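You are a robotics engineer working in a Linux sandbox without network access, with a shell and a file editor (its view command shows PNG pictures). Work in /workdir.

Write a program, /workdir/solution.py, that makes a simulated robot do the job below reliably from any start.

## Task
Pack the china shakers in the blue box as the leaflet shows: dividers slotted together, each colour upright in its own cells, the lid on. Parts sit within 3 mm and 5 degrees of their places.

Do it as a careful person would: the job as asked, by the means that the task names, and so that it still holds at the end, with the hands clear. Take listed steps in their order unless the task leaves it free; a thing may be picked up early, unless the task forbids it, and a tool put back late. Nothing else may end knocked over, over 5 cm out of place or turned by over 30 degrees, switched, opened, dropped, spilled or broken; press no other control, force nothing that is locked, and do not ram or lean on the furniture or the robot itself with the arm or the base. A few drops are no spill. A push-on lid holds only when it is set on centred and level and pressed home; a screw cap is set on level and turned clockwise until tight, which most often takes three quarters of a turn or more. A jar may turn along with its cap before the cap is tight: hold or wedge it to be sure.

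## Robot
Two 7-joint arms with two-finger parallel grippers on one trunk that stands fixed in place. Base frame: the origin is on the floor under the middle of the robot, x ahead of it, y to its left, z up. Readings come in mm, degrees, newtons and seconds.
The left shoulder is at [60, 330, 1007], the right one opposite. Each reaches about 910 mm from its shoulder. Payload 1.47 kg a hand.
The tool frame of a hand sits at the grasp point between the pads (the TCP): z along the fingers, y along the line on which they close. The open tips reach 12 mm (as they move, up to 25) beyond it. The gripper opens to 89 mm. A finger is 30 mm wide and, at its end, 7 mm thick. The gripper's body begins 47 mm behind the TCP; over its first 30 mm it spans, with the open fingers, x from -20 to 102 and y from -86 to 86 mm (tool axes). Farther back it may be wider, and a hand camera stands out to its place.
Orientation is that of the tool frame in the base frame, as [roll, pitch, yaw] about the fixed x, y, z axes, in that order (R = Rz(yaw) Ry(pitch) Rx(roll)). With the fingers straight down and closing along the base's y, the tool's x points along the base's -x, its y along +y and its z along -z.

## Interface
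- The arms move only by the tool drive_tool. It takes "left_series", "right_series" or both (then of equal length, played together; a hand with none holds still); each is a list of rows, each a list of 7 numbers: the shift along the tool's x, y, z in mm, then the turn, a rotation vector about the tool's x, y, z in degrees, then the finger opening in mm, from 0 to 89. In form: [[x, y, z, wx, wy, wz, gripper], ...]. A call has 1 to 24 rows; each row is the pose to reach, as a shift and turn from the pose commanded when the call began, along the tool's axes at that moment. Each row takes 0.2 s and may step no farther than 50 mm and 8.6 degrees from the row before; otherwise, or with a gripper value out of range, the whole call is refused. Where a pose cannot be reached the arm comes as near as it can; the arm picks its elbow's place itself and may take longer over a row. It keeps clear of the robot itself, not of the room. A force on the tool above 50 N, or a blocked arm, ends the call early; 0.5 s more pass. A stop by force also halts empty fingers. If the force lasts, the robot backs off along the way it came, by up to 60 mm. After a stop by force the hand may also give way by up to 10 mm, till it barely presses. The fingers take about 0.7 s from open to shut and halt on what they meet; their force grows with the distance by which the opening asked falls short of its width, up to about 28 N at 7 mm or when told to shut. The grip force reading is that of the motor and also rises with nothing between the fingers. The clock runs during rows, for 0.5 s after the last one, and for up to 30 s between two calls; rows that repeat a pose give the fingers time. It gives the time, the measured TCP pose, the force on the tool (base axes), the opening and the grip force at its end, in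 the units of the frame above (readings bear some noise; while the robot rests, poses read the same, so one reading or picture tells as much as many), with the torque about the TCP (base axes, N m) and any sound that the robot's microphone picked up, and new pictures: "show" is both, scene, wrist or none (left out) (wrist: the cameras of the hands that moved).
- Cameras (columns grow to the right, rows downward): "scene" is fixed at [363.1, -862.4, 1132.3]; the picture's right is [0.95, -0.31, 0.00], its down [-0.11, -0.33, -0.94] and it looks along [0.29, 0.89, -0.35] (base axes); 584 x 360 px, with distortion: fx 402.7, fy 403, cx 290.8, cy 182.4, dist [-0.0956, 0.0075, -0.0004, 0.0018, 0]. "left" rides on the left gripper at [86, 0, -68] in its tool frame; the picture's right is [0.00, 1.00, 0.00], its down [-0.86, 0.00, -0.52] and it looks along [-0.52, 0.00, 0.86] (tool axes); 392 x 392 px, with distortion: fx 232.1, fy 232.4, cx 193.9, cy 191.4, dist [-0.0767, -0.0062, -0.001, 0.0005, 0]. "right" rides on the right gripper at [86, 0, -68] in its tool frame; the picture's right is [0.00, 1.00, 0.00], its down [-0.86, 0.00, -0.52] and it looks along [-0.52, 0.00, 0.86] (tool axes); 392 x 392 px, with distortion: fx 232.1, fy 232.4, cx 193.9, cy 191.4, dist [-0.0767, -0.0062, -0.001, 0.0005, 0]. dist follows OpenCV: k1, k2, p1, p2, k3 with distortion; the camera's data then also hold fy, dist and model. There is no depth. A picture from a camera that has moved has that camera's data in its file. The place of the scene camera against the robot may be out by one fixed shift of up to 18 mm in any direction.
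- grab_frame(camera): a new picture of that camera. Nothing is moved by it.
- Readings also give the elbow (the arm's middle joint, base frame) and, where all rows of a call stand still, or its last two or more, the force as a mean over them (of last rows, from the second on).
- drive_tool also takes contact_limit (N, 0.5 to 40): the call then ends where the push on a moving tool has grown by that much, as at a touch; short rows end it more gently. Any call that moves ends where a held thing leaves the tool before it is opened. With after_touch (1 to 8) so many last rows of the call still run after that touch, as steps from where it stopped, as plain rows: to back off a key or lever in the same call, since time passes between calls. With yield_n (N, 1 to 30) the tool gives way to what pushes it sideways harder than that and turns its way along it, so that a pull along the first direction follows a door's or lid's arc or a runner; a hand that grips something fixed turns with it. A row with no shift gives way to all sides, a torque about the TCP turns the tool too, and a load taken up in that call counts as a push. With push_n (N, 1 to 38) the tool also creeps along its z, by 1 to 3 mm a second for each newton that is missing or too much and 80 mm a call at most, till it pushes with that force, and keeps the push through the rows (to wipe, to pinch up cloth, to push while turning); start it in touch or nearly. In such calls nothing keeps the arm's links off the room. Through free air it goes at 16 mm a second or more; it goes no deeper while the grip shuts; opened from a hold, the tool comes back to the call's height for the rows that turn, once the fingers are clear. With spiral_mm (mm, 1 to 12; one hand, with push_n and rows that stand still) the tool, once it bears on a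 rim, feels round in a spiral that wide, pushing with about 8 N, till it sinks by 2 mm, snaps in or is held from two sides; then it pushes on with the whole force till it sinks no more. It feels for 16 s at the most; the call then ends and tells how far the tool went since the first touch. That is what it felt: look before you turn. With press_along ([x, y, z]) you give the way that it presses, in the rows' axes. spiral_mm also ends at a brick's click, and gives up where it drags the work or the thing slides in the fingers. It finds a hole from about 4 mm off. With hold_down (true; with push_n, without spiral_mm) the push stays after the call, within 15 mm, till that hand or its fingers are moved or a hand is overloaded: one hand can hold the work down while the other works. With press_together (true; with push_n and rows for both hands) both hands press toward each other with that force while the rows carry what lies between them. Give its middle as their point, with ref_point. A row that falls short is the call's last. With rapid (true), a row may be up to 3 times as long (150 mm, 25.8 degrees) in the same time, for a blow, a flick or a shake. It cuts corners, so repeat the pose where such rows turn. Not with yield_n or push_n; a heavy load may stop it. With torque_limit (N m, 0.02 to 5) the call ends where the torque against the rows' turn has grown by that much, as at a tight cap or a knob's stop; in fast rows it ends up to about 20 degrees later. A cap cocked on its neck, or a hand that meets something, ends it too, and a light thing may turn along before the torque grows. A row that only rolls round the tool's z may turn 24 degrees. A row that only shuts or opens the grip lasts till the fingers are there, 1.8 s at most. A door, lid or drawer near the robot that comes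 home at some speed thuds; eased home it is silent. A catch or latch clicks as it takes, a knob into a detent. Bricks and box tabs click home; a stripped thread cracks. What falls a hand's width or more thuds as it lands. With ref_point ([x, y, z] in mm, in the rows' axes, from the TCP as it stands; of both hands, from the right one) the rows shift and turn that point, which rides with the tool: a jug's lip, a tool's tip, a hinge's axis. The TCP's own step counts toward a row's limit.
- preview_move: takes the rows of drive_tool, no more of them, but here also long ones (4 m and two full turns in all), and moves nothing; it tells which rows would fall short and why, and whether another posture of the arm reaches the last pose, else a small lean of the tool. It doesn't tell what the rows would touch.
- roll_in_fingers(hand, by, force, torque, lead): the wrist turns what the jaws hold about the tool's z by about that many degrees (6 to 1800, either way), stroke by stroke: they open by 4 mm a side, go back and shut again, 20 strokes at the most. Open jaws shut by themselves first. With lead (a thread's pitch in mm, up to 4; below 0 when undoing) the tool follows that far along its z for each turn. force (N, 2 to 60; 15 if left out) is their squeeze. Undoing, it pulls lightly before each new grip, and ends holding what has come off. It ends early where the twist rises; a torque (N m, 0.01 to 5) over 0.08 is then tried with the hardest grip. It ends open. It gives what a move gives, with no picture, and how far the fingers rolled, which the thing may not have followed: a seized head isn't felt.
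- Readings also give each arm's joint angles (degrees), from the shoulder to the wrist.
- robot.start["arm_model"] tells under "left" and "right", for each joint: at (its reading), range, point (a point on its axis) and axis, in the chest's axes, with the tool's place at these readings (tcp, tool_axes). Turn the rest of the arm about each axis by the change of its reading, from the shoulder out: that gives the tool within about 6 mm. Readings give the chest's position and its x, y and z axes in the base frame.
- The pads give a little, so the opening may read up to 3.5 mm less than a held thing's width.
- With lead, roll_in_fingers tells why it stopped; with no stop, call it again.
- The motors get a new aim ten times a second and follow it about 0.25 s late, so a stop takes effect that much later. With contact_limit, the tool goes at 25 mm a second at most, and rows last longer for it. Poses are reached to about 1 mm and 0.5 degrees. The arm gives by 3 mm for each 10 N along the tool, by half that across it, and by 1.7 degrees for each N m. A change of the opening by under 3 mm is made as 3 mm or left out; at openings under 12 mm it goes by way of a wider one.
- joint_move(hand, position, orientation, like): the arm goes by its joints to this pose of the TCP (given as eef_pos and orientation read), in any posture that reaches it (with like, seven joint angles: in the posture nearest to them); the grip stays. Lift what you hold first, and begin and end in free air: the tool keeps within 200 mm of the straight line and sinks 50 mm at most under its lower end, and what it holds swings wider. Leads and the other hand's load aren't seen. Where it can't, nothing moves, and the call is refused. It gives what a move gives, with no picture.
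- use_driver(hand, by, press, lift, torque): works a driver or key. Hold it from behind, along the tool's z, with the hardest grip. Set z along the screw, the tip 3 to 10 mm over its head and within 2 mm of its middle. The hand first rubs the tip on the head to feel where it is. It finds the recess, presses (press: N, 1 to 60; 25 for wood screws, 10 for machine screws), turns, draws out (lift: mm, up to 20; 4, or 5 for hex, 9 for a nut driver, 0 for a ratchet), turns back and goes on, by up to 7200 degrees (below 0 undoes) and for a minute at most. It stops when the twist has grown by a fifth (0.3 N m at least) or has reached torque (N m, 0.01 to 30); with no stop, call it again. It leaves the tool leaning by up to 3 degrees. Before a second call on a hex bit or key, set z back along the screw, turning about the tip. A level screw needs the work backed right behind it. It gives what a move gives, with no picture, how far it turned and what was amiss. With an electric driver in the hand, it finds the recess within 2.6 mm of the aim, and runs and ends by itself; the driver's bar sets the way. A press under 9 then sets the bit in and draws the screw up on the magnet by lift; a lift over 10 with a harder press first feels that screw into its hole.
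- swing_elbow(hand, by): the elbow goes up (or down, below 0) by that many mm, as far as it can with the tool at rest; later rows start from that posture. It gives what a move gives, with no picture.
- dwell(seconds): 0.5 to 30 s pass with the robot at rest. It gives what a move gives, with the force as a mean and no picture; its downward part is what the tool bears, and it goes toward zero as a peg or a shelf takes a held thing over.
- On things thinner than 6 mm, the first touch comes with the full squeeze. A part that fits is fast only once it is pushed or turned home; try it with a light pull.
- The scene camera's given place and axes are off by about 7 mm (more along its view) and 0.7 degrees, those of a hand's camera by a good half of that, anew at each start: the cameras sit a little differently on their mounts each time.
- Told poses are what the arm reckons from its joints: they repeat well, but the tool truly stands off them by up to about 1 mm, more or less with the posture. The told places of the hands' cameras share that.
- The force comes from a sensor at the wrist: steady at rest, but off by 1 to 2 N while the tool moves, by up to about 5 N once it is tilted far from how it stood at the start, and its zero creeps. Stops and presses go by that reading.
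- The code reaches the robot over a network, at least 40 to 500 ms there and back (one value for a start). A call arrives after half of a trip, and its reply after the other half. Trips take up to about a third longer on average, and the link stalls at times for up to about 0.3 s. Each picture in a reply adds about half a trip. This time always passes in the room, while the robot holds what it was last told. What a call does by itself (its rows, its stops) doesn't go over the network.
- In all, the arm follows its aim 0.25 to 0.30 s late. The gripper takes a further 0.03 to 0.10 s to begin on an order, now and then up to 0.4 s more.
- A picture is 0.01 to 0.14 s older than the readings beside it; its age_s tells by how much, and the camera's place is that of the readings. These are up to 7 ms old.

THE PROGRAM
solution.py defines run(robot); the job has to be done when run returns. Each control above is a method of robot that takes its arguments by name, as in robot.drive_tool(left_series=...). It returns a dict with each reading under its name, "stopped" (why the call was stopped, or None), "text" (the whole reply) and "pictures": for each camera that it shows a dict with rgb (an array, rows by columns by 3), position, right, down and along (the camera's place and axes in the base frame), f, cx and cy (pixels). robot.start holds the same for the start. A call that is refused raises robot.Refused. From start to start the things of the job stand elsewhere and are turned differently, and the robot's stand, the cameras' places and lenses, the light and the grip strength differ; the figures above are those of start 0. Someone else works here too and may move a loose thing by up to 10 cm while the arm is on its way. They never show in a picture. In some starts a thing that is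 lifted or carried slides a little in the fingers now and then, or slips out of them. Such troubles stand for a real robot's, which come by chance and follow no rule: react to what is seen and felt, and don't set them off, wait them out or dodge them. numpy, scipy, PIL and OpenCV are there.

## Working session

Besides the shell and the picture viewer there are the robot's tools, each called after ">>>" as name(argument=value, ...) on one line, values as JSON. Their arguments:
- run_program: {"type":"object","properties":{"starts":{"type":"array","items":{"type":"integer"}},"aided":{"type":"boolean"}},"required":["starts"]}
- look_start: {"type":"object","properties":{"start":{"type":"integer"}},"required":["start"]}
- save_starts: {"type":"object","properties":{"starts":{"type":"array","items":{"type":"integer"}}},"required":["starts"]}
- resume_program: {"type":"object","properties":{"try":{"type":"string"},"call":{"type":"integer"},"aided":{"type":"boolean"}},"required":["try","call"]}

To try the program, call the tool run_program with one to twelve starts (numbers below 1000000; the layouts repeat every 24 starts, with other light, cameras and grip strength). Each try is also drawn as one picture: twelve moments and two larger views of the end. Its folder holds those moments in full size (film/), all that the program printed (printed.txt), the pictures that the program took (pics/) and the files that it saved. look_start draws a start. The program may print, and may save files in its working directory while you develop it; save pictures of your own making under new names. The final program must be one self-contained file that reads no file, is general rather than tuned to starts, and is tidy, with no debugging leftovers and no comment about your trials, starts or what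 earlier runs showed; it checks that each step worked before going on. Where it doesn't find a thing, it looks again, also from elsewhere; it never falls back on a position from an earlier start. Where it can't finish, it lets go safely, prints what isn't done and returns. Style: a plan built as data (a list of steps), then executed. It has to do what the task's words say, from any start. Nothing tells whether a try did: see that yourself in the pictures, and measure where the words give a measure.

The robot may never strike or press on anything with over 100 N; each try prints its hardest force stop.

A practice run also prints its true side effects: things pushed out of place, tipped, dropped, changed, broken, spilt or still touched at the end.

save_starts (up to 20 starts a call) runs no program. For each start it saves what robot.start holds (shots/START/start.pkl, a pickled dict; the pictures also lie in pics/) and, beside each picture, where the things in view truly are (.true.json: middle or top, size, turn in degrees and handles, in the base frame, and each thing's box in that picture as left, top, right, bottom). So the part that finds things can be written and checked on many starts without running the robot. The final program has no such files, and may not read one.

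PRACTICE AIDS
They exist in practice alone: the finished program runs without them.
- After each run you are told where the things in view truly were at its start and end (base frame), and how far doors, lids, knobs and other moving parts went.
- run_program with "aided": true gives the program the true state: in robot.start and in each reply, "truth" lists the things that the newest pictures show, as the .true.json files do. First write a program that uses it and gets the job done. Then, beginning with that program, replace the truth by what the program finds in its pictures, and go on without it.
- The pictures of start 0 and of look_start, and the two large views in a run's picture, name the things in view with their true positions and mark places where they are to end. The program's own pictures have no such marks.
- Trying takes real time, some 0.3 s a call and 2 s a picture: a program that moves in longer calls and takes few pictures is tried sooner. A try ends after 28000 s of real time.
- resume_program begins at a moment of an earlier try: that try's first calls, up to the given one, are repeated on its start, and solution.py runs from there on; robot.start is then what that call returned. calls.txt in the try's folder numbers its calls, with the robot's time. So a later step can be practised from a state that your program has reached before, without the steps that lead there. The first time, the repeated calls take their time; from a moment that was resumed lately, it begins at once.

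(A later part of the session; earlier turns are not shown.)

>>> run_program(starts=[49,50,53,55], aided=true)

```text
start 49: the program ran to its end; ended at 361 s after 204 calls; force stops 0; side effects: sh short0 is still touched; picture: runs/014_start49/film.png
truly, at the start (base frame, mm): blue shaker box middle [639.0, 73.0, 763.0], turned 15.0 degrees; long divider middle [765.0, -220.0, 768.0], turned -90.0 degrees; long divider middle [798.0, -220.0, 768.0], turned -90.0 degrees; short divider middle [559.0, 349.0, 768.0], turned -80.0 degrees; short divider middle [589.0, 354.0, 768.0], turned -80.0 degrees; short divider middle [618.0, 359.0, 768.0], turned -80.0 degrees; red china shaker middle [653.0, -302.0, 779.0], turned 174.0 degrees; red china shaker middle [562.0, -94.0, 779.0], turned -54.0 degrees; yellow china shaker middle [721.0, -278.0, 779.0], turned -175.0 degrees; yellow china shaker middle [858.0, -177.0, 771.0], turned -68.0 degrees; blue china shaker middle [554.0, -259.0, 779.0], turned 119.0 degrees; blue china shaker middle [776.0, -33.0, 755.0], turned 179.0 degrees; green china shaker middle [644.0, -98.0, 779.0], turned 159.0 degrees; green china shaker middle [870.0, -256.0, 771.0], turned -169.0 degrees; white china shaker middle [580.0, -187.0, 779.0], turned -90.0 degrees; white china shaker middle [721.0, -340.0, 779.0], turned 58.0 degrees
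truly, at the end (base frame, mm): blue shaker box middle [640.0, 72.0, 763.0], turned 14.0 degrees; long divider middle [645.0, 48.0, 764.0], turned -166.0 degrees; long divider middle [633.0, 97.0, 764.0], turned -166.0 degrees; short divider middle [406.0, 404.0, 1022.0], turned 12.0 degrees; short divider middle [586.0, 353.0, 768.0], turned -78.0 degrees; short divider middle [616.0, 359.0, 768.0], turned -78.0 degrees; red china shaker middle [654.0, -302.0, 779.0], turned 175.0 degrees; red china shaker middle [562.0, -94.0, 779.0], turned -54.0 degrees; yellow china shaker middle [722.0, -277.0, 779.0], turned -175.0 degrees; yellow china shaker middle [858.0, -177.0, 771.0], turned -68.0 degrees; blue china shaker middle [555.0, -259.0, 779.0], turned 119.0 degrees; blue china shaker middle [776.0, -33.0, 755.0], turned 179.0 degrees; green china shaker middle [644.0, -98.0, 779.0], turned 159.0 degrees; green china shaker middle [870.0, -256.0, 771.0], turned -169.0 degrees; white china shaker middle [581.0, -187.0, 779.0], turned -90.0 degrees; white china shaker middle [722.0, -339.0, 779.0], turned 58.0 degrees
the short divider does not go into its place
the short divider found no footing
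the short divider found no footing
the short divider found no footing
left 16

start 50: the program ran to its end; ended at 646 s after 334 calls; force stops 0; side effects: none; picture: runs/014_start50/film.png
truly, at the start (base frame, mm): blue shaker box middle [465.0, 467.0, 763.0], turned 159.0 degrees; long divider middle [752.0, 307.0, 768.0], turned -44.0 degrees; long divider middle [775.0, 330.0, 768.0], turned -44.0 degrees; short divider middle [181.0, 605.0, 768.0], turned -48.0 degrees; short divider middle [204.0, 625.0, 768.0], turned -48.0 degrees; short divider middle [226.0, 645.0, 768.0], turned -48.0 degrees; red china shaker middle [739.0, 151.0, 779.0], turned -44.0 degrees; red china shaker middle [512.0, 251.0, 779.0], turned -51.0 degrees; yellow china shaker middle [748.0, 261.0, 779.0], turned -131.0 degrees; yellow china shaker middle [825.0, 399.0, 771.0], turned -33.0 degrees; blue china shaker middle [647.0, 151.0, 779.0], turned -44.0 degrees; blue china shaker middle [596.0, 365.0, 775.0], turned 51.0 degrees; green china shaker middle [597.0, 289.0, 779.0], turned -44.0 degrees; green china shaker middle [801.0, 181.0, 779.0], turned 48.0 degrees; white china shaker middle [599.0, 197.0, 779.0], turned -44.0 degrees; white china shaker middle [691.0, 197.0, 779.0], turned -44.0 degrees
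truly, at the end (base frame, mm): blue shaker box middle [464.0, 471.0, 763.0], turned 158.0 degrees; long divider middle [454.0, 448.0, 764.0], turned -22.0 degrees; long divider middle [473.0, 494.0, 764.0], turned -22.0 degrees; short divider middle [179.0, 606.0, 768.0], turned -50.0 degrees; short divider middle [201.0, 627.0, 768.0], turned -50.0 degrees; short divider middle [225.0, 645.0, 768.0], turned -50.0 degrees; red china shaker middle [739.0, 151.0, 779.0], turned -44.0 degrees; red china shaker middle [512.0, 251.0, 779.0], turned -51.0 degrees; yellow china shaker middle [748.0, 261.0, 779.0], turned -131.0 degrees; yellow china shaker middle [825.0, 399.0, 771.0], turned -33.0 degrees; blue china shaker middle [647.0, 151.0, 779.0], turned -44.0 degrees; blue china shaker middle [596.0, 365.0, 775.0], turned 50.0 degrees; green china shaker middle [597.0, 289.0, 779.0], turned -44.0 degrees; green china shaker middle [801.0, 181.0, 779.0], turned 48.0 degrees; white china shaker middle [599.0, 197.0, 779.0], turned -44.0 degrees; white china shaker middle [691.0, 197.0, 779.0], turned -44.0 degrees
the short divider does not go into its place
the short divider does not go into its place
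the short divider found no footing
the short divider is no longer where it was
left 16

start 53: the program ran to its end; ended at 396 s after 226 calls; force stops 0; side effects: sh short1 is still touched; picture: runs/014_start53/film.png
truly, at the start (base frame, mm): blue shaker box middle [656.0, 80.0, 763.0], turned -30.0 degrees; long divider middle [757.0, -227.0, 768.0], turned -91.0 degrees; long divider middle [790.0, -228.0, 768.0], turned -91.0 degrees; short divider middle [560.0, 376.0, 768.0], turned -88.0 degrees; short divider middle [590.0, 376.0, 768.0], turned -88.0 degrees; short divider middle [620.0, 377.0, 768.0], turned -88.0 degrees; red china shaker middle [634.0, -323.0, 779.0], turned -91.0 degrees; red china shaker middle [575.0, -123.0, 779.0], turned -91.0 degrees; yellow china shaker middle [840.0, -272.0, 771.0], turned 83.0 degrees; yellow china shaker middle [637.0, -191.0, 779.0], turned -91.0 degrees; blue china shaker middle [571.0, -255.0, 779.0], turned -91.0 degrees; blue china shaker middle [703.0, -127.0, 779.0], turned -91.0 degrees; green china shaker middle [639.0, -125.0, 779.0], turned -91.0 degrees; green china shaker middle [716.0, -250.0, 779.0], turned 69.0 degrees; white china shaker middle [573.0, -189.0, 779.0], turned -91.0 degrees; white china shaker middle [718.0, -183.0, 779.0], turned -4.0 degrees
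truly, at the end (base frame, mm): blue shaker box middle [628.0, 47.0, 763.0], turned -31.0 degrees; long divider middle [640.0, 69.0, 764.0], turned 149.0 degrees; long divider middle [616.0, 25.0, 764.0], turned -31.0 degrees; short divider middle [586.0, 72.0, 764.0], turned -120.0 degrees; short divider middle [403.0, 402.0, 1009.0], turned -168.0 degrees; short divider middle [620.0, 377.0, 768.0], turned -88.0 degrees; red china shaker middle [632.0, -321.0, 779.0], turned -93.0 degrees; red china shaker middle [579.0, -119.0, 779.0], turned -93.0 degrees; yellow china shaker middle [840.0, -272.0, 771.0], turned 83.0 degrees; yellow china shaker middle [640.0, -189.0, 779.0], turned -93.0 degrees; blue china shaker middle [572.0, -251.0, 779.0], turned -93.0 degrees; blue china shaker middle [707.0, -127.0, 779.0], turned -93.0 degrees; green china shaker middle [643.0, -123.0, 779.0], turned -93.0 degrees; green china shaker middle [717.0, -250.0, 779.0], turned 67.0 degrees; white china shaker middle [576.0, -185.0, 779.0], turned -93.0 degrees; white china shaker middle [721.0, -183.0, 779.0], turned -5.0 degrees
the short divider has met something over the box
the short divider found no footing
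the short divider found no footing
the short divider found no footing
left 15

start 55: the program ran to its end; ended at 1266 s after 675 calls; force stops 0; side effects: sh black1 broken; picture: runs/014_start55/film.png
truly, at the start (base frame, mm): blue shaker box middle [658.0, 72.0, 763.0], turned -41.0 degrees; long divider middle [765.0, -220.0, 768.0], turned -90.0 degrees; long divider middle [798.0, -220.0, 768.0], turned -90.0 degrees; short divider middle [542.0, 360.0, 768.0], turned -87.0 degrees; short divider middle [572.0, 361.0, 768.0], turned -87.0 degrees; short divider middle [602.0, 363.0, 768.0], turned -87.0 degrees; red china shaker middle [641.0, -280.0, 779.0], turned -61.0 degrees; red china shaker middle [641.0, -353.0, 779.0], turned 146.0 degrees; yellow china shaker middle [723.0, -283.0, 779.0], turned 71.0 degrees; yellow china shaker middle [644.0, -187.0, 779.0], turned -90.0 degrees; blue china shaker middle [580.0, -253.0, 779.0], turned -90.0 degrees; blue china shaker middle [708.0, -121.0, 779.0], turned -90.0 degrees; green china shaker middle [650.0, -130.0, 779.0], turned 154.0 degrees; green china shaker middle [874.0, -161.0, 771.0], turned 65.0 degrees; white china shaker middle [580.0, -187.0, 779.0], turned -90.0 degrees; white china shaker middle [873.0, -260.0, 771.0], turned 132.0 degrees
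truly, at the end (base frame, mm): blue shaker box middle [628.0, 54.0, 763.0], turned -41.0 degrees; long divider middle [645.0, 73.0, 764.0], turned 139.0 degrees; long divider middle [612.0, 36.0, 764.0], turned -41.0 degrees; short divider middle [591.0, 87.0, 764.0], turned -131.0 degrees; short divider middle [628.0, 54.0, 764.0], turned -131.0 degrees; short divider middle [665.0, 22.0, 764.0], turned -131.0 degrees; red china shaker middle [641.0, 107.0, 775.0], turned -27.0 degrees; red china shaker middle [605.0, 140.0, 775.0], turned -146.0 degrees; yellow china shaker middle [714.0, 42.0, 775.0], turned 75.0 degrees; yellow china shaker middle [677.0, 74.0, 775.0], turned -101.0 degrees; blue china shaker middle [573.0, 102.0, 775.0], turned -56.0 degrees; blue china shaker middle [609.0, 71.0, 775.0], turned -96.0 degrees; green china shaker middle [646.0, 38.0, 775.0], turned -34.0 degrees; green china shaker middle [684.0, 5.0, 775.0], turned 37.0 degrees; white china shaker middle [539.0, 66.0, 775.0], turned -87.0 degrees; white china shaker middle [945.0, -193.0, 771.0], turned 132.0 degrees
the right hand did not arrive (stopped in row 5 (right hand): the held thing left the tool; the commanded pose is now the measured one)
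the right hand did not arrive (stopped in row 6 (right hand): the held thing left the tool; the commanded pose is now the measured one)
the white is no longer where it was
the white shaker cannot be got at
left 4
```

```bash
cd /workdir && ls && wc -l dev/*.py && cat build.sh
```

```text
__pycache__
build.sh
dev
ed.py
lib.py
meas.py
old
pics
runs
shots
solution.py
start0
t.py
t2.py
t3.py
t_find.py
v
v.py
  228 dev/p1_geometry.py
  125 dev/p2_view.py
  246 dev/p3_hand.py
   83 dev/p4_table.py
  183 dev/p5_fit.py
   76 dev/p6_shapes.py
  136 dev/p7_find.py
  276 dev/p8_bench.py
  263 dev/p9_moves.py
  340 dev/p9x_job.py
   47 dev/z_debug.py
 2003 total
cd /workdir && cat $(ls dev/p[0-9]*.py | LC_ALL=C sort) dev/z_debug.py > solution.py && python3 -m py_compile solution.py && wc -l solution.py
```

```bash
cd /workdir && cat dev/p1_geometry.py dev/p2_view.py
```

```text
import functools
import itertools
from collections import namedtuple

import cv2
import numpy as np
from scipy import ndimage
from scipy.linalg import block_diag
from scipy.spatial import ConvexHull
from scipy.spatial.transform import Rotation

inv = np.linalg.inv
norm = np.linalg.norm
UP = np.array([0.0, 0.0, 1.0])


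class Trouble(Exception):
    """A step did not go as planned."""


# --------------------------------------------------------------------------
# Poses: 4 x 4 matrices in mm, angles in degrees
# --------------------------------------------------------------------------

def frame(axes=np.eye(3), origin=(0, 0, 0)):
    pose = np.eye(4)
    pose[:3, :3], pose[:3, 3] = axes, origin
    return pose


def shift(x=0.0, y=0.0, z=0.0):
    return frame(origin=(x, y, z))


def turn(x=0.0, y=0.0, z=0.0):
    return frame(Rotation.from_rotvec([x, y, z], degrees=True).as_matrix())


def apply(pose, points):
    return np.asarray(points, float) @ pose[:3, :3].T + pose[:3, 3]


def turn_of(pose):
    return Rotation.from_matrix(pose[:3, :3]).as_rotvec(degrees=True)


def unit(vectors):
    return vectors / np.maximum(norm(vectors, axis=-1, keepdims=True), 1e-9)


def wrap(angle):
    return (angle + 180) % 360 - 180


def bearing(vectors):
    return np.degrees(np.arctan2(vectors[..., 1], vectors[..., 0]))


def polar(angle, length=1.0):
    return length * np.array([np.cos(np.radians(angle)), np.sin(np.radians(angle))])


def angle_between(a, b):
    return np.degrees(np.arccos(np.clip(unit(a) @ unit(b), -1, 1)))


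def tipping(axis):
    """The least turn that takes the vertical to this axis."""
    hinge = np.cross(UP, axis)
    return turn(*unit(hinge) * angle_between(UP, axis))


def about(point, motion):
    return shift(*point) @ motion @ shift(*-point)


def raised(pose, height):
    return shift(z=height) @ pose


def apart(a, b):
    """Distance and angle between two poses."""
    return norm(a[:3, 3] - b[:3, 3]), norm(turn_of(inv(a) @ b))


def corners(low, high):
    return np.array(list(itertools.product(*zip(low, high))), float)


# --------------------------------------------------------------------------
# Shapes: each gives distances, what it hides, and the outline to look for
# --------------------------------------------------------------------------

Outline = namedtuple('Outline', 'points tangents inward tones')


class Blocks:
    """A shape made of blocks.  Each edge is (from, to, way into its face,
    normal of that face, normal of the next face if only seen as a silhouette, tone)."""

    def __init__(self, blocks, edges=(), spacing=5.0):
        self.low, self.high = (np.array(side, float) for side in zip(*blocks))
        self.middle = (self.low.min(0) + self.high.max(0)) / 2
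        self.radius = norm(self.high.max(0) - self.middle)
        rows, self.tones = [], []
        for start, end, inward, facing, beyond, tone in edges:
            count = max(5, int(norm(end - start) / spacing))
            for part in (np.arange(count) + 0.5) / count:
                rows.append([start + part * (end - start), unit(end - start), inward, facing, beyond])
                self.tones.append(tone)
        self.edges, self.tones = np.array(rows, float).reshape(-1, 5, 3), np.array(self.tones)

    def distance(self, points):
        beyond = np.maximum(self.low - points[:, None], points[:, None] - self.high)
        return (norm(np.maximum(beyond, 0), axis=2) + np.minimum(beyond.max(2), 0)).min(1)

    def hides(self, points, eye):
        rays = points - eye
        rays = np.where(np.abs(rays) < 1e-6, 1e-6, rays)[:, None]
        a, b = (self.low + 0.2 - eye) / rays, (self.high - 0.2 - eye) / rays
        enter, leave = np.minimum(a, b).max(2), np.maximum(a, b).min(2)
        return ((enter < leave) & (enter < 1) & (leave > 0)).any(1)

    def outline(self, eye):
        points, tangents, inward, facing, beyond = self.edges.transpose(1, 0, 2)
        sight = unit(eye - points)
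        seen = ((sight * facing).sum(1) > 0.1) & ((sight * beyond).sum(1) <= 0)
        seen[seen] = ~self.hides(points[seen] + 0.3 * facing[seen], eye)
        return Outline(points[seen], tangents[seen], inward[seen], self.tones[seen])

    @functools.lru_cache(None)
    def skin(self, spacing):
        return np.vstack([hull_points(corners(low, high), spacing) for low, high in zip(self.low, self.high)])


def face_edges(low, high, axis, side, tone, silhouette=True, hole=False):
    """The four edges of one face of a block, or of a hole in a face."""
    axes, ends = np.eye(3), np.array([low, high], float)
    edges = []
    for across, end in itertools.product([k for k in range(3) if k != axis], (0, 1)):
        start, stop = ends.copy()
        start[axis] = stop[axis] = ends[side, axis]
        start[across] = stop[across] = ends[end, across]
        outward = axes[across] * (2 * end - 1)
        edges.append((start, stop, outward if hole else -outward, axes[axis] * (2 * side - 1),
                      outward * silhouette, tone))
    return edges


def block_edges(low, high, tone):
    return [edge for axis in range(3) for side in (0, 1) for edge in face_edges(low, high, axis, side, tone)]


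def hull_points(eight, spacing):
    """Points all over the faces of a six-sided body."""
    body = eight.reshape(2, 2, 2, 3)
    counts = [2 + int(norm(np.diff(body, axis=k), axis=-1).max() / spacing) for k in range(3)]
    grid = np.stack(np.meshgrid(*[np.linspace(0, 1, n) for n in counts], indexing='ij'), -1).reshape(-1, 3)
    grid = grid[((grid == 0) | (grid == 1)).any(1)]
    a, b, c = np.stack([1 - grid, grid], -1).transpose(1, 0, 2)
    return np.einsum('ni,nj,nk,ijkd->nd', a, b, c, body)


class Turned:
    """A shape that is round about its z, given by (height, radius) from the foot up, with a gold band."""

    def __init__(self, tone, profile, band):
        self.tone, self.band = tone, band
        self.z, self.r = np.array(profile, float).T
        self.height = self.z[-1]
        self.middle = UP * self.height / 2
        self.radius = np.hypot(self.r, self.z - self.height / 2).max()
        slopes = unit(np.stack([np.diff(self.z), -np.diff(self.r)], 1))
        self.normals = np.vstack([[0, -1], slopes, [0, 1]])

    def width_at(self, z):
        return np.interp(z, self.z, self.r)

    def distance(self, points):
        z = points[..., 2]
        side = np.hypot(points[..., 0], points[..., 1]) - self.width_at(z)
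        end = np.maximum(-z, z - self.height)
        return np.hypot(np.maximum(side, 0), np.maximum(end, 0)) + np.minimum(np.maximum(side, end), 0)

    def pierced(self, points, eye, beyond):
        rays = unit(points - eye)
        depths = (rays @ (self.middle - eye))[:, None] + np.linspace(-self.radius, self.radius, 41)
        inside = self.distance(eye + depths[..., None] * rays[:, None]) < -0.3
        return (inside & (beyond | (depths < norm(points - eye, axis=1)[:, None]))).any(1)

    def hides(self, points, eye):
        return self.pierced(points, eye, False)

    def outline(self, eye):
        far, towards = max(np.hypot(*eye[:2]), 1e-6), np.arctan2(eye[1], eye[0])
        rows = []
        ring = np.radians(np.arange(4, 360, 8)) + towards
        for k, (z, r) in enumerate(zip(self.z, self.r)):
            below, above = self.normals[k], self.normals[k + 1]
            sight = np.stack([far * np.cos(ring - towards) - r, np.full(len(ring), eye[2] - z)], 1)
            if below[0] * above[1] > below[1] * above[0]:
                rim = (sight @ below) * (sight @ above) < 0
                rows += [(a, r, z, 1, 0, 0, *unit(below + above)) for a in ring[rim]]
            if k + 1 < len(self.z):
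                cosine = (r - above[1] * (eye[2] - z) / above[0]) / far
                heights = np.arange(z + 1, self.z[k + 1] - 0.5, 2.0) if abs(cosine) < 1 else ()
                rows += [(towards + side * np.arccos(cosine), self.width_at(h), h, 0, -above[1], above[0], *above)
                         for h in heights for side in (-1, 1)]
        a, r, z, t_round, t_out, t_up, n_out, n_up = np.array(rows).reshape(-1, 8).T[..., None]
        out = np.hstack([np.cos(a), np.sin(a), 0 * a])
        points = r * out + z * UP
        tangents = t_round * np.cross(UP, out) + t_out * out + t_up * UP
        seen = ~self.pierced(points, eye, True)
        sides = points[seen], tangents[seen], -(n_out * out + n_up * UP)[seen], np.full(seen.sum(), self.tone)
        out = np.stack([np.cos(ring), np.sin(ring), 0 * ring], 1)
        points = self.width_at(self.band) * out + self.band * UP
        seen = (unit(eye - points) * out).sum(1) > 0.6
        band = points[seen], np.cross(UP, out[seen]), np.tile(UP, (seen.sum(), 1)), np.full(seen.sum(), 'gold')
        points = self.r[-1] * out + self.height * UP
        seen = (unit(eye - points)[:, 2] > 0.3) & (((eye - points) * (out * self.normals[-2, 0] + UP * self.normals[-2, 1])).sum(1) > 0)
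        top = points[seen], np.cross(UP, out[seen]), -out[seen], np.full(seen.sum(), 'crease')
        return Outline(*map(np.concatenate, zip(sides, band, top)))

    @functools.lru_cache(None)
    def skin(self, spacing):
        heights = np.union1d(self.z, np.arange(0, self.height, spacing))
        ring = np.linspace(0, 2 * np.pi, int(120 / spacing), endpoint=False)
        return np.array([(r * np.cos(a), r * np.sin(a), z) for z, r in zip(heights, self.width_at(heights)) for a in ring])


# --------------------------------------------------------------------------
# Pictures
# --------------------------------------------------------------------------

TABLE = 740.0
GREY = np.array([4.85, 0.06, -0.05])
MOUNT = shift(86.5, 0, -67.8) @ turn(y=-31.13) @ turn(z=90)

# Ranges of brightness, green against red and blue against green, measured against the table top.
TONES = {
    'table': ((-0.5, 0.5), (-0.04, 0.04), (-0.06, 0.06)),
    'red': ((-1.6, 0.4), (-3.0, -0.62), (-0.52, 0.2)),
    'yellow': ((-1.0, 0.7), (-0.48, -0.1), (-3.0, -0.66)),
    'blue': ((-1.15, 0.4), (-0.3, 0.45), (0.26, 2.0)),
    'green': ((-1.5, 0.3), (-0.1, 2.0), (-2.0, -0.22)),
    'white': ((-0.25, 2.0), (-0.2, -0.05), (-0.17, 0.14)),
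    'black': ((-4.0, -0.42), (-0.42, 0.03), (-0.42, 0.18)),
    'cream': ((-0.5, 2.0), (-0.18, -0.06), (-0.2, -0.03)),
    'pale': ((-0.6, 2.0), (-0.22, -0.02), (-0.22, 0.1)),
    'navy': ((-4.0, -0.45), (0.06, 0.8), (0.04, 0.42)),
    'wood': ((-2.5, 0.5), (-0.55, -0.2), (-0.68, -0.17)),
    'card': ((-2.5, -0.4), (-0.58, -0.22), (-0.7, -0.17)),
    'gold': ((-1.5, 1.0), (-0.6, -0.1), (-1.5, -0.25)),
    'tab': ((-2.0, -0.3), (-0.75, -0.3), (-0.22, 0.05)),
}


def camera_pose(picture):
    axes = np.array([picture['right'], picture['down'], picture['along']], float).T
    return frame(Rotation.from_matrix(axes).as_matrix(), picture['position'])


def sample(image, pixels):
    """The image's values at pixel places of any shape."""
    flat = pixels.reshape(-1, 2).astype(np.float32)
    padded = np.vstack([flat, np.zeros((256 - len(flat) % 256, 2), np.float32)]).reshape(-1, 256, 2)
    values = cv2.remap(image, padded, None, cv2.INTER_LINEAR, borderValue=0)
    return values.reshape(-1, *image.shape[2:])[:len(flat)].reshape(pixels.shape[:-1] + image.shape[2:])


def shades(rgb, blur):
    """Brightness, green against red, and blue against green, as logarithms."""
    red, green, blue = np.log(cv2.GaussianBlur(rgb, (0, 0), blur) + 4).transpose(2, 0, 1)
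    return np.dstack([(red + green + blue) / 3, green - red, blue - green])


class Lens:
    def __init__(self, picture):
        self.focal = np.array([picture['f'], picture.get('fy', picture['f'])])
        self.centre = np.array([picture['cx'], picture['cy']])
        self.distortion = picture.get('dist', np.zeros(5))
        self.size = picture['rgb'].shape[:2]

    def project(self, points):
        """Pixel places of points given in the camera's frame; far outside for those behind it."""
        flat = points[..., :2] / np.maximum(points[..., 2:], 1e-3)
        flat = flat / np.maximum(norm(flat, axis=-1, keepdims=True) / 1.65, 1)
        x, y = flat[..., 0], flat[..., 1]
        k1, k2, p1, p2, k3 = self.distortion
        r2 = x * x + y * y
        scale = 1 + r2 * (k1 + r2 * (k2 + r2 * k3))
        bent = np.stack([x * scale + 2 * p1 * x * y + p2 * (r2 + 2 * x * x),
                         y * scale + 2 * p2 * x * y + p1 * (r2 + 2 * y * y)], -1)
        return np.where(points[..., 2:] > 5, bent * self.focal + self.centre, -1000.0)


class View:
    """One picture of a hand's camera."""

    def __init__(self, hand, picture):
        self.hand, self.gap = hand, hand.gap
        self.told = camera_pose(picture)
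        self.rgb = picture['rgb'].astype(np.float32)
        self.open = hand.open_field()
        self.shades = (shades(self.rgb, 0.7) - self.table_shade()).astype(np.float32)
        self.tones = {}

    def table_shade(self):
        """The table top's colour, which all others are measured against: the greenest grey in a wide view."""
        pixels = shades(self.rgb, 1.5)[::3, ::3][self.open[::3, ::3] > 0]
        pixels = pixels[(np.abs(pixels - GREY) < (0.6, 0.14, 0.13)).all(1)]
        known, wide = self.hand.table_shade, self.told[2, 3] > TABLE + 280 and len(pixels) > 600
        shade = np.median(pixels[np.argsort(-pixels[:, 1])[:600]], axis=0) if wide else known
        for width in (0.03, 0.025, 0.025, 0.025):
            alike = pixels[norm((pixels - shade)[:, 1:] * (1, 0.6), axis=1) < width]
            if len(alike) < 250:
                return known
            shade = np.median(alike, axis=0)
        if shade[1] < known[1] - 0.025:
            return known
        if wide:
            self.hand.table_shade = shade
        return shade

    @property
    def pose(self):
        return shift(*self.hand.offset) @ self.told @ self.hand.fix

    @property
    def tool(self):
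        return shift(*self.hand.offset) @ self.told @ inv(MOUNT)

    @property
    def eye(self):
        return self.pose[:3, 3]

    def project(self, points):
        return self.hand.lens.project(apply(inv(self.pose), points))

    def shows(self, points):
        return sample(self.open, self.project(points)) > 0.99

    def tone(self, name):
        """How well each pixel has this tone, from 0 to 1."""
        if name not in self.tones:
            low, high = np.array(TONES[name], np.float32).T
            soft = np.minimum((high - low) / 2, (0.2, 0.08, 0.08)).astype(np.float32)
            within = np.minimum(self.shades - low, high - self.shades) / soft + 0.5
            self.tones[name] = within.clip(0, 1).min(2)
        return self.tones[name]

    def tone_at(self, name, points):
        return sample(self.tone(name), self.project(points))
```

```bash
cd /workdir && cat dev/p3_hand.py dev/p4_table.py
```

```text
# --------------------------------------------------------------------------
# The hands
# --------------------------------------------------------------------------

FINGERS_DOWN = turn(x=180)
PINCH, WRIST_BEHIND, WRIST_OFFSET, ARM_SPAN = 18.0, 247.0, 76.0, 641.0
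MAX_SPIN, MAX_LEAN, MAX_INWARD = 155.0, 61.0, 48.0


def tool_pose(position, yaw, lean=(0, 0)):
    """Fingers down, camera towards `yaw`, then tipped so that they point towards `lean` (x, y degrees)."""
    return shift(*position) @ turn(lean[1], -lean[0]) @ turn(z=yaw) @ FINGERS_DOWN


def lean_of(pose):
    x, y, _ = turn_of(tipping(-pose[:3, 2]))
    return np.array([-y, x])


def yaw_of(poses):
    return np.degrees(np.arctan2(poses[..., 1, 0] + poses[..., 0, 1], poses[..., 0, 0] - poses[..., 1, 1]))


def drawn_up(pose, distance):
    """The tool's pose farther up, but not moved along the line on which the fingers shut."""
    across = pose[:3, 1]
    return shift(*distance * unit(UP - across * across[2])) @ pose


def tip_depth(gap):
    """How far the finger tips reach beyond the TCP."""
    return np.sqrt(55.0 ** 2 - (gap / 2 - 9) ** 2) - 30


def gripper_parts(gap):
    """The gripper as six-sided bodies in the tool frame: fingers and housing first, then the rest."""
    def body(low, high):
        return np.array([(level[0][i], level[1][j], level[2]) for i in (0, 1) for j in (0, 1) for level in (low, high)], float)
    g, tip = gap / 2, tip_depth(gap)
    finger = [corners((-15, g, tip - 10), (15, g + 7, tip)),
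              corners((-15, g, tip - 46), (15, g + 14, tip - 10)),
              body(((-14, 14), (g + 1, g + 17), tip - 42), ((-14, 14), (min(g + 1, 30), g + 53 - g / 6), tip - 72)),
              corners((-10, 45, tip - 90), (10, g + 53 - g / 6, tip - 72))]
    housing = body(((-21, 31), (-54, 54), -47), ((-38, 38), (-52, 52), -155))
    return finger + [part * (1, -1, 1) for part in finger] + [housing], [
        corners((72, -16, -103), (112, 16, -66)), corners((-57, -20, -123), (-30, 20, -83)),
        body(((70, 90), (-6, 6), -90), ((30, 50), (-6, 6), -130)), corners((-40, -50, -290), (40, 50, -155))]


@functools.lru_cache(None)
def gripper_skin(gap):
    near, rest = gripper_parts(gap)
    return np.vstack([hull_points(part, 6 if part[:, 2].max() > -30 else 16) for part in near + rest])


class Hand:
    """One arm with its gripper and camera."""

    def __init__(self, robot, side):
        self.robot, self.side = robot, side
        start = robot.start
        chest = frame(np.array(start['chest axes']).T, start['chest position'])
        self.shoulder = apply(chest, start['arm_model'][side]['point'][0])
        self.sense = np.sign(start['arm_model'][side]['axis'][0][2])
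        self.bias, self.offset, self.fix = np.zeros(3), np.zeros(3), np.eye(4)
        self.read(start)
        self.order = min(self.gap, 89.0)
        self.lens = Lens(start['pictures'][side])
        self.table_shade = GREY - (0, 0.07, 0)
        self.load = self.grip = self.first_grip = self.origin = None

    def read(self, reply):
        side = self.side
        axes = Rotation.from_euler('xyz', reply[side + '_orientation'], degrees=True).as_matrix()
        self.told = frame(axes, reply[side + '_eef_pos'] + self.bias)
        self.gap = reply[side + '_finger_gap']
        self.force = np.array(reply[side + '_ft_force'])
        self.joints = reply[side + '_joint angles']
        self.elbow = np.array(reply[side + '_elbow'])
        self.reply = reply

    @property
    def pose(self):
        return shift(*self.offset) @ self.told

    # The camera

    def open_field(self):
        """Where the gripper does not block the camera's picture."""
        field = np.ones(self.lens.size, np.uint8)

        def paint(body, value):
            pixels = self.lens.project(apply(inv(MOUNT @ self.fix), hull_points(body, 8)))
            cv2.fillConvexPoly(field, cv2.convexHull(pixels[pixels[:, 0] > -999].round().astype(np.int32)), value)

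        for part in gripper_parts(np.clip(self.gap, 0, 89))[0]:
            paint(part, 0)
        field = cv2.erode(field, np.ones((9, 9), np.uint8), borderValue=0)
        if self.gap > 2:
            paint(corners((-88, -3.2, 12), (-28, 3.2, 12.1)), 1)
        return field.astype(np.float32)

    def nudge(self, change):
        """Correct the camera's place on its mount, and the arm's place in the room."""
        self.fix = self.fix @ shift(*change[:3]) @ turn(*change[3:6])
        self.offset = self.offset + change[6:]

    def look(self):
        """Take a picture; from then on the tool's place is reckoned as the camera's is."""
        view = View(self, self.robot.grab_frame(camera=self.side)['pictures'][self.side])
        told = view.told @ inv(MOUNT)
        self.bias, self.told = self.bias + told[:3, 3] - self.told[:3, 3], told
        if self.load:
            self.load.pose = self.pose @ self.grip
        return view

    # Reach

    def over(self, heading, distance, height, spin=0.0, lean=0.0):
        """A pose given from the shoulder, the fingers leaning away from it."""
        position = np.r_[self.shoulder[:2] + polar(heading, distance), TABLE + height]
        return tool_pose(position, heading + spin, polar(heading, lean))

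    @property
    def rest(self):
        return self.over(12 * np.sign(self.shoulder[1]), 350, 310)

    def heading(self, poses):
        return bearing(poses[..., :3, 3] - self.shoulder)

    def wrist(self, poses):
        """Where the wrist's centre is with the arm as little stretched as it can be."""
        axis = poses[..., :3, 2]
        back = poses[..., :3, 3] - WRIST_BEHIND * axis
        home = self.shoulder - back
        return back + WRIST_OFFSET * unit(home - axis * (home * axis).sum(-1, keepdims=True))

    def slack(self, poses):
        """Millimetres of reach to spare."""
        return ARM_SPAN - norm(self.wrist(poses) - self.shoulder, axis=-1)

    def spin(self, poses):
        """The tool's yaw against the arm's own direction: about what the last joint has to turn."""
        return wrap(yaw_of(poses) - self.heading(poses))

    def strain(self, poses):
        """How awkward the poses are for the arm; endless where it cannot take them."""
        slack, spin = self.slack(poses), np.abs(self.spin(poses))
        lean = np.degrees(np.arccos(np.clip(-poses[..., 2, 2], -1, 1)))
        cost = (lean / 15) ** 2 + (spin / 110) ** 4 + np.maximum(12 - slack, 0) / 4
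        own_side = -np.sign(self.shoulder[1]) * self.heading(poses) < MAX_INWARD
        return np.where(own_side & (slack > -5) & (slack < ARM_SPAN - 230) & (spin < MAX_SPIN) & (lean < MAX_LEAN), cost, np.inf)

    def leant(self, pose, angle, pivot=PINCH):
        """The pose with the fingers turned away from the shoulder, about a point so far along them."""
        return about(apply(pose, pivot * UP), turn(*polar(self.heading(pose) - 90, angle))) @ pose

    def eased(self, pose, pivot=PINCH):
        """The pose, leant as far as it takes to reach it."""
        poses = (self.leant(pose, angle, pivot) for angle in np.arange(0, 50, 0.5))
        return next((leant for leant in poses if self.slack(leant) > -4), pose)

    def aimed(self, point, spin, distance):
        """A pose from which the camera sees the point."""
        heading = bearing(point - self.shoulder)
        sight = apply(MOUNT, distance * unit(np.array([0, -0.2, 1])))
        for lean, back in [(lean, 0) for lean in range(12, 41, 4)] + [(40, back) for back in range(20, 400, 20)]:
            pose = tool_pose((0, 0, 0), heading + spin, polar(heading, lean))
            pose = shift(*-polar(heading, back)) @ shift(*point - apply(pose, sight)) @ pose
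            if self.slack(pose) > 10:
                break
        return pose

    def skin(self, pose, gap):
        """Points all over the gripper and the wrist."""
        ball = unit(hull_points(corners((-1, -1, -1), (1, 1, 1)), 1))
        return np.vstack([apply(pose, gripper_skin(round(gap))), self.wrist(pose) + 60 * ball])

    # Moving

    def way(self, start, goal, step=48.0):
        """Poses along a straight line, turning the way that the last joint allows."""
        ends = [np.r_[pose[:3, 3], lean_of(pose), self.spin(pose) + self.heading(pose)] for pose in (start, goal)]
        change = ends[1] - ends[0]
        if abs(wrap(change[5])) < 20:
            change[5] = wrap(change[5])
        count = int(np.ceil(max(norm(change[:3]) / step, norm(change[3:]) / min(8, step / 2), 1)))
        states = ends[0] + np.outer(np.arange(1, count + 1) / count, change)
        return [tool_pose(state[:3], state[5], state[3:5]) for state in states]

    def route(self, goals, step=48.0):
        """Poses by way of the goals, with a halt at each so that no corner is cut."""
        return [pose for a, b in zip([self.pose, *goals], goals) for pose in self.way(a, b, step) + [b]]

    def rows(self, start, poses):
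        steps = [inv(start) @ pose for pose in poses]
        return [[float(value) for value in (*step[:3, 3], *turn_of(step), self.order)] for step in steps]

    def drive(self, poses, **options):
        """Play the poses; tells why the arm was stopped, if it was."""
        start = self.pose
        while poses:
            count = min(len(poses), 24)
            while count > 1 and max(apart(start, pose)[1] for pose in poses[:count]) > 165:
                count -= 1
            self.read(self.robot.drive_tool(**{self.side + '_series': self.rows(start, poses[:count])}, **options))
            if self.reply['stopped']:
                return self.reply['stopped']
            start, poses = poses[count - 1], poses[count:]
            if poses and (apart(start, self.pose)[0] > 10 or apart(start, self.pose)[1] > 5):
                return 'fell short'
        return None

    def move(self, *goals, step=48.0, **options):
        """Go by way of the goals, and check the arrival."""
        stopped = self.drive(self.route(goals, step), **options)
        if not stopped and apart(self.pose, goals[-1])[0] > 3:
            stopped = self.drive(self.route(goals[-1:], step), **options)
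        distance, angle = apart(self.pose, goals[-1])
        if stopped or distance > 6 or angle > 3:
            raise Trouble(f'the {self.side} hand did not arrive ({stopped or f"{distance:.0f} mm, {angle:.0f} degrees off"})')

    def open_to(self, gap):
        self.order = float(gap)
        self.drive([self.pose])

    def raise_elbow(self):
        """Swing the elbow back up if it has wandered to the side."""
        aside = (self.elbow - self.shoulder)[:2] @ polar(self.heading(self.pose) + 90)
        if abs(aside) > 70:
            before = self.pose, np.round(self.joints), self.elbow
            self.read(self.robot.swing_elbow(hand=self.side, by=100))
            LOG('elbow', round(aside), round((self.elbow - self.shoulder)[:2] @ polar(self.heading(self.pose) + 90)), before[1], np.round(self.joints), self.elbow - before[2], np.array(apart(before[0], self.pose)))

    def repose(self, goal):
        """Go to a pose by the joints, into the plain elbow-up posture."""
        like = [self.sense * self.heading(goal), 10, 0, 95, 0, 75, -self.sense * self.spin(goal)]
        angles = Rotation.from_matrix(goal[:3, :3]).as_euler('xyz', degrees=True)
        try:
            self.read(self.robot.joint_move(hand=self.side, position=goal[:3, 3].tolist(), orientation=angles.tolist(),
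                                            like=[float(angle) for angle in like]))
        except self.robot.Refused:
            LOG('repose refused')
            self.move(goal)


# --------------------------------------------------------------------------
# The table
# --------------------------------------------------------------------------

class Region:
    """The convex hull of points on the floor plan."""

    def __init__(self, points):
        self.sides = ConvexHull(points[:, :2]).equations

    def depth(self, points):
        """How far inside the points lie."""
        return -(points[..., :2] @ self.sides[:, :2].T + self.sides[:, 2]).max(-1)


class Table:
    """What the pictures so far tell of the table top, on a grid."""

    STEP = 10.0

    def __init__(self, hands):
        self.shoulders = np.array([hand.shoulder for hand in hands])
        x, y = np.meshgrid(np.arange(0, 1100, self.STEP), np.arange(-1000, 1100, self.STEP), indexing='ij')
        self.grid = np.dstack([x, y, np.full(x.shape, TABLE)])
        self.cells = np.zeros(x.shape, bool)
        self.top = self.room = None
        self.renew()

    def renew(self):
        """Forget what was seen on the table, but not where the table is."""
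        self.seen, self.bare = np.zeros(self.cells.shape), np.zeros(self.cells.shape)
        self.sights = [np.zeros(self.grid.shape)]

    def add(self, view):
        seen = view.shows(self.grid) & (norm(self.grid - view.eye, axis=2) < 750)
        self.seen += seen
        self.bare += seen * view.tone_at('table', self.grid)
        self.sights.append(unit(view.eye - self.grid) * (seen & (norm(self.grid - view.eye, axis=2) < 500))[..., None])
        patches, count = ndimage.label(ndimage.binary_opening(self.bare > 0.45 * self.seen))
        sizes = np.bincount(patches.ravel())
        self.extend((patches > 0) & (sizes[patches] > 60))

    def bears(self, thing):
        self.extend((thing.distance(self.grid.reshape(-1, 3) + 2 * UP) < 0).reshape(self.cells.shape))

    def extend(self, cells):
        self.cells = self.cells | cells
        if self.cells.any():
            self.top = Region(self.grid[self.cells])
            self.room = Region(np.vstack([self.grid[self.cells], self.shoulders * (0, 1.5, 0)]))

    def wanted(self):
        """Places in reach that are not known to be empty, how much each is wanted, and from where it was seen."""
        inside = self.top.depth(self.grid)
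        near = norm(self.grid[..., None, :2] - self.shoulders[:, :2], axis=-1).min(-1) < 880
        sights = np.array(self.sights)
        count = sights.any(-1).sum(0)
        empty = self.bare > 0.7 * self.seen
        need = np.where(inside > 15, np.where(empty, 0.4 * (count < 2), 0.75 ** count * (count < 6)),
                        (inside > -100) * (self.seen == 0))
        chosen = (need > 0) & near
        chosen[::2], chosen[:, ::2] = False, False
        return self.grid[chosen], need[chosen], sights[:, chosen]


def gain(hand, pose, field, places, need, sights):
    """How much new a picture from this pose would tell of these places."""
    camera = pose @ MOUNT
    rays = camera[:3, 3] - places
    shown = sample(field, hand.lens.project(apply(inv(camera), places + 20 * UP))) * (norm(rays, axis=1) < 480)
    novelty = np.degrees(np.arccos((sights * unit(rays)).sum(-1).max(0).clip(-1, 1))).clip(0, 35) / 35
    return (shown * need * novelty).sum()


def lookouts(hand, table):
    """Poses high over the table, clear of whatever stands around it."""
    side = np.sign(hand.shoulder[1])
    poses = [hand.over(side * heading, distance, 290, spin, lean) for heading in range(-36, 61, 12)
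             for distance in (420, 500, 580, 660) for spin in (-100, 0, 100) for lean in (5, 20, 35)]
    return [pose for pose in poses if hand.slack(pose) > 10 and table.room.depth(pose[:3, 3]) > 220
            and side * pose[1, 3] > -100]
```

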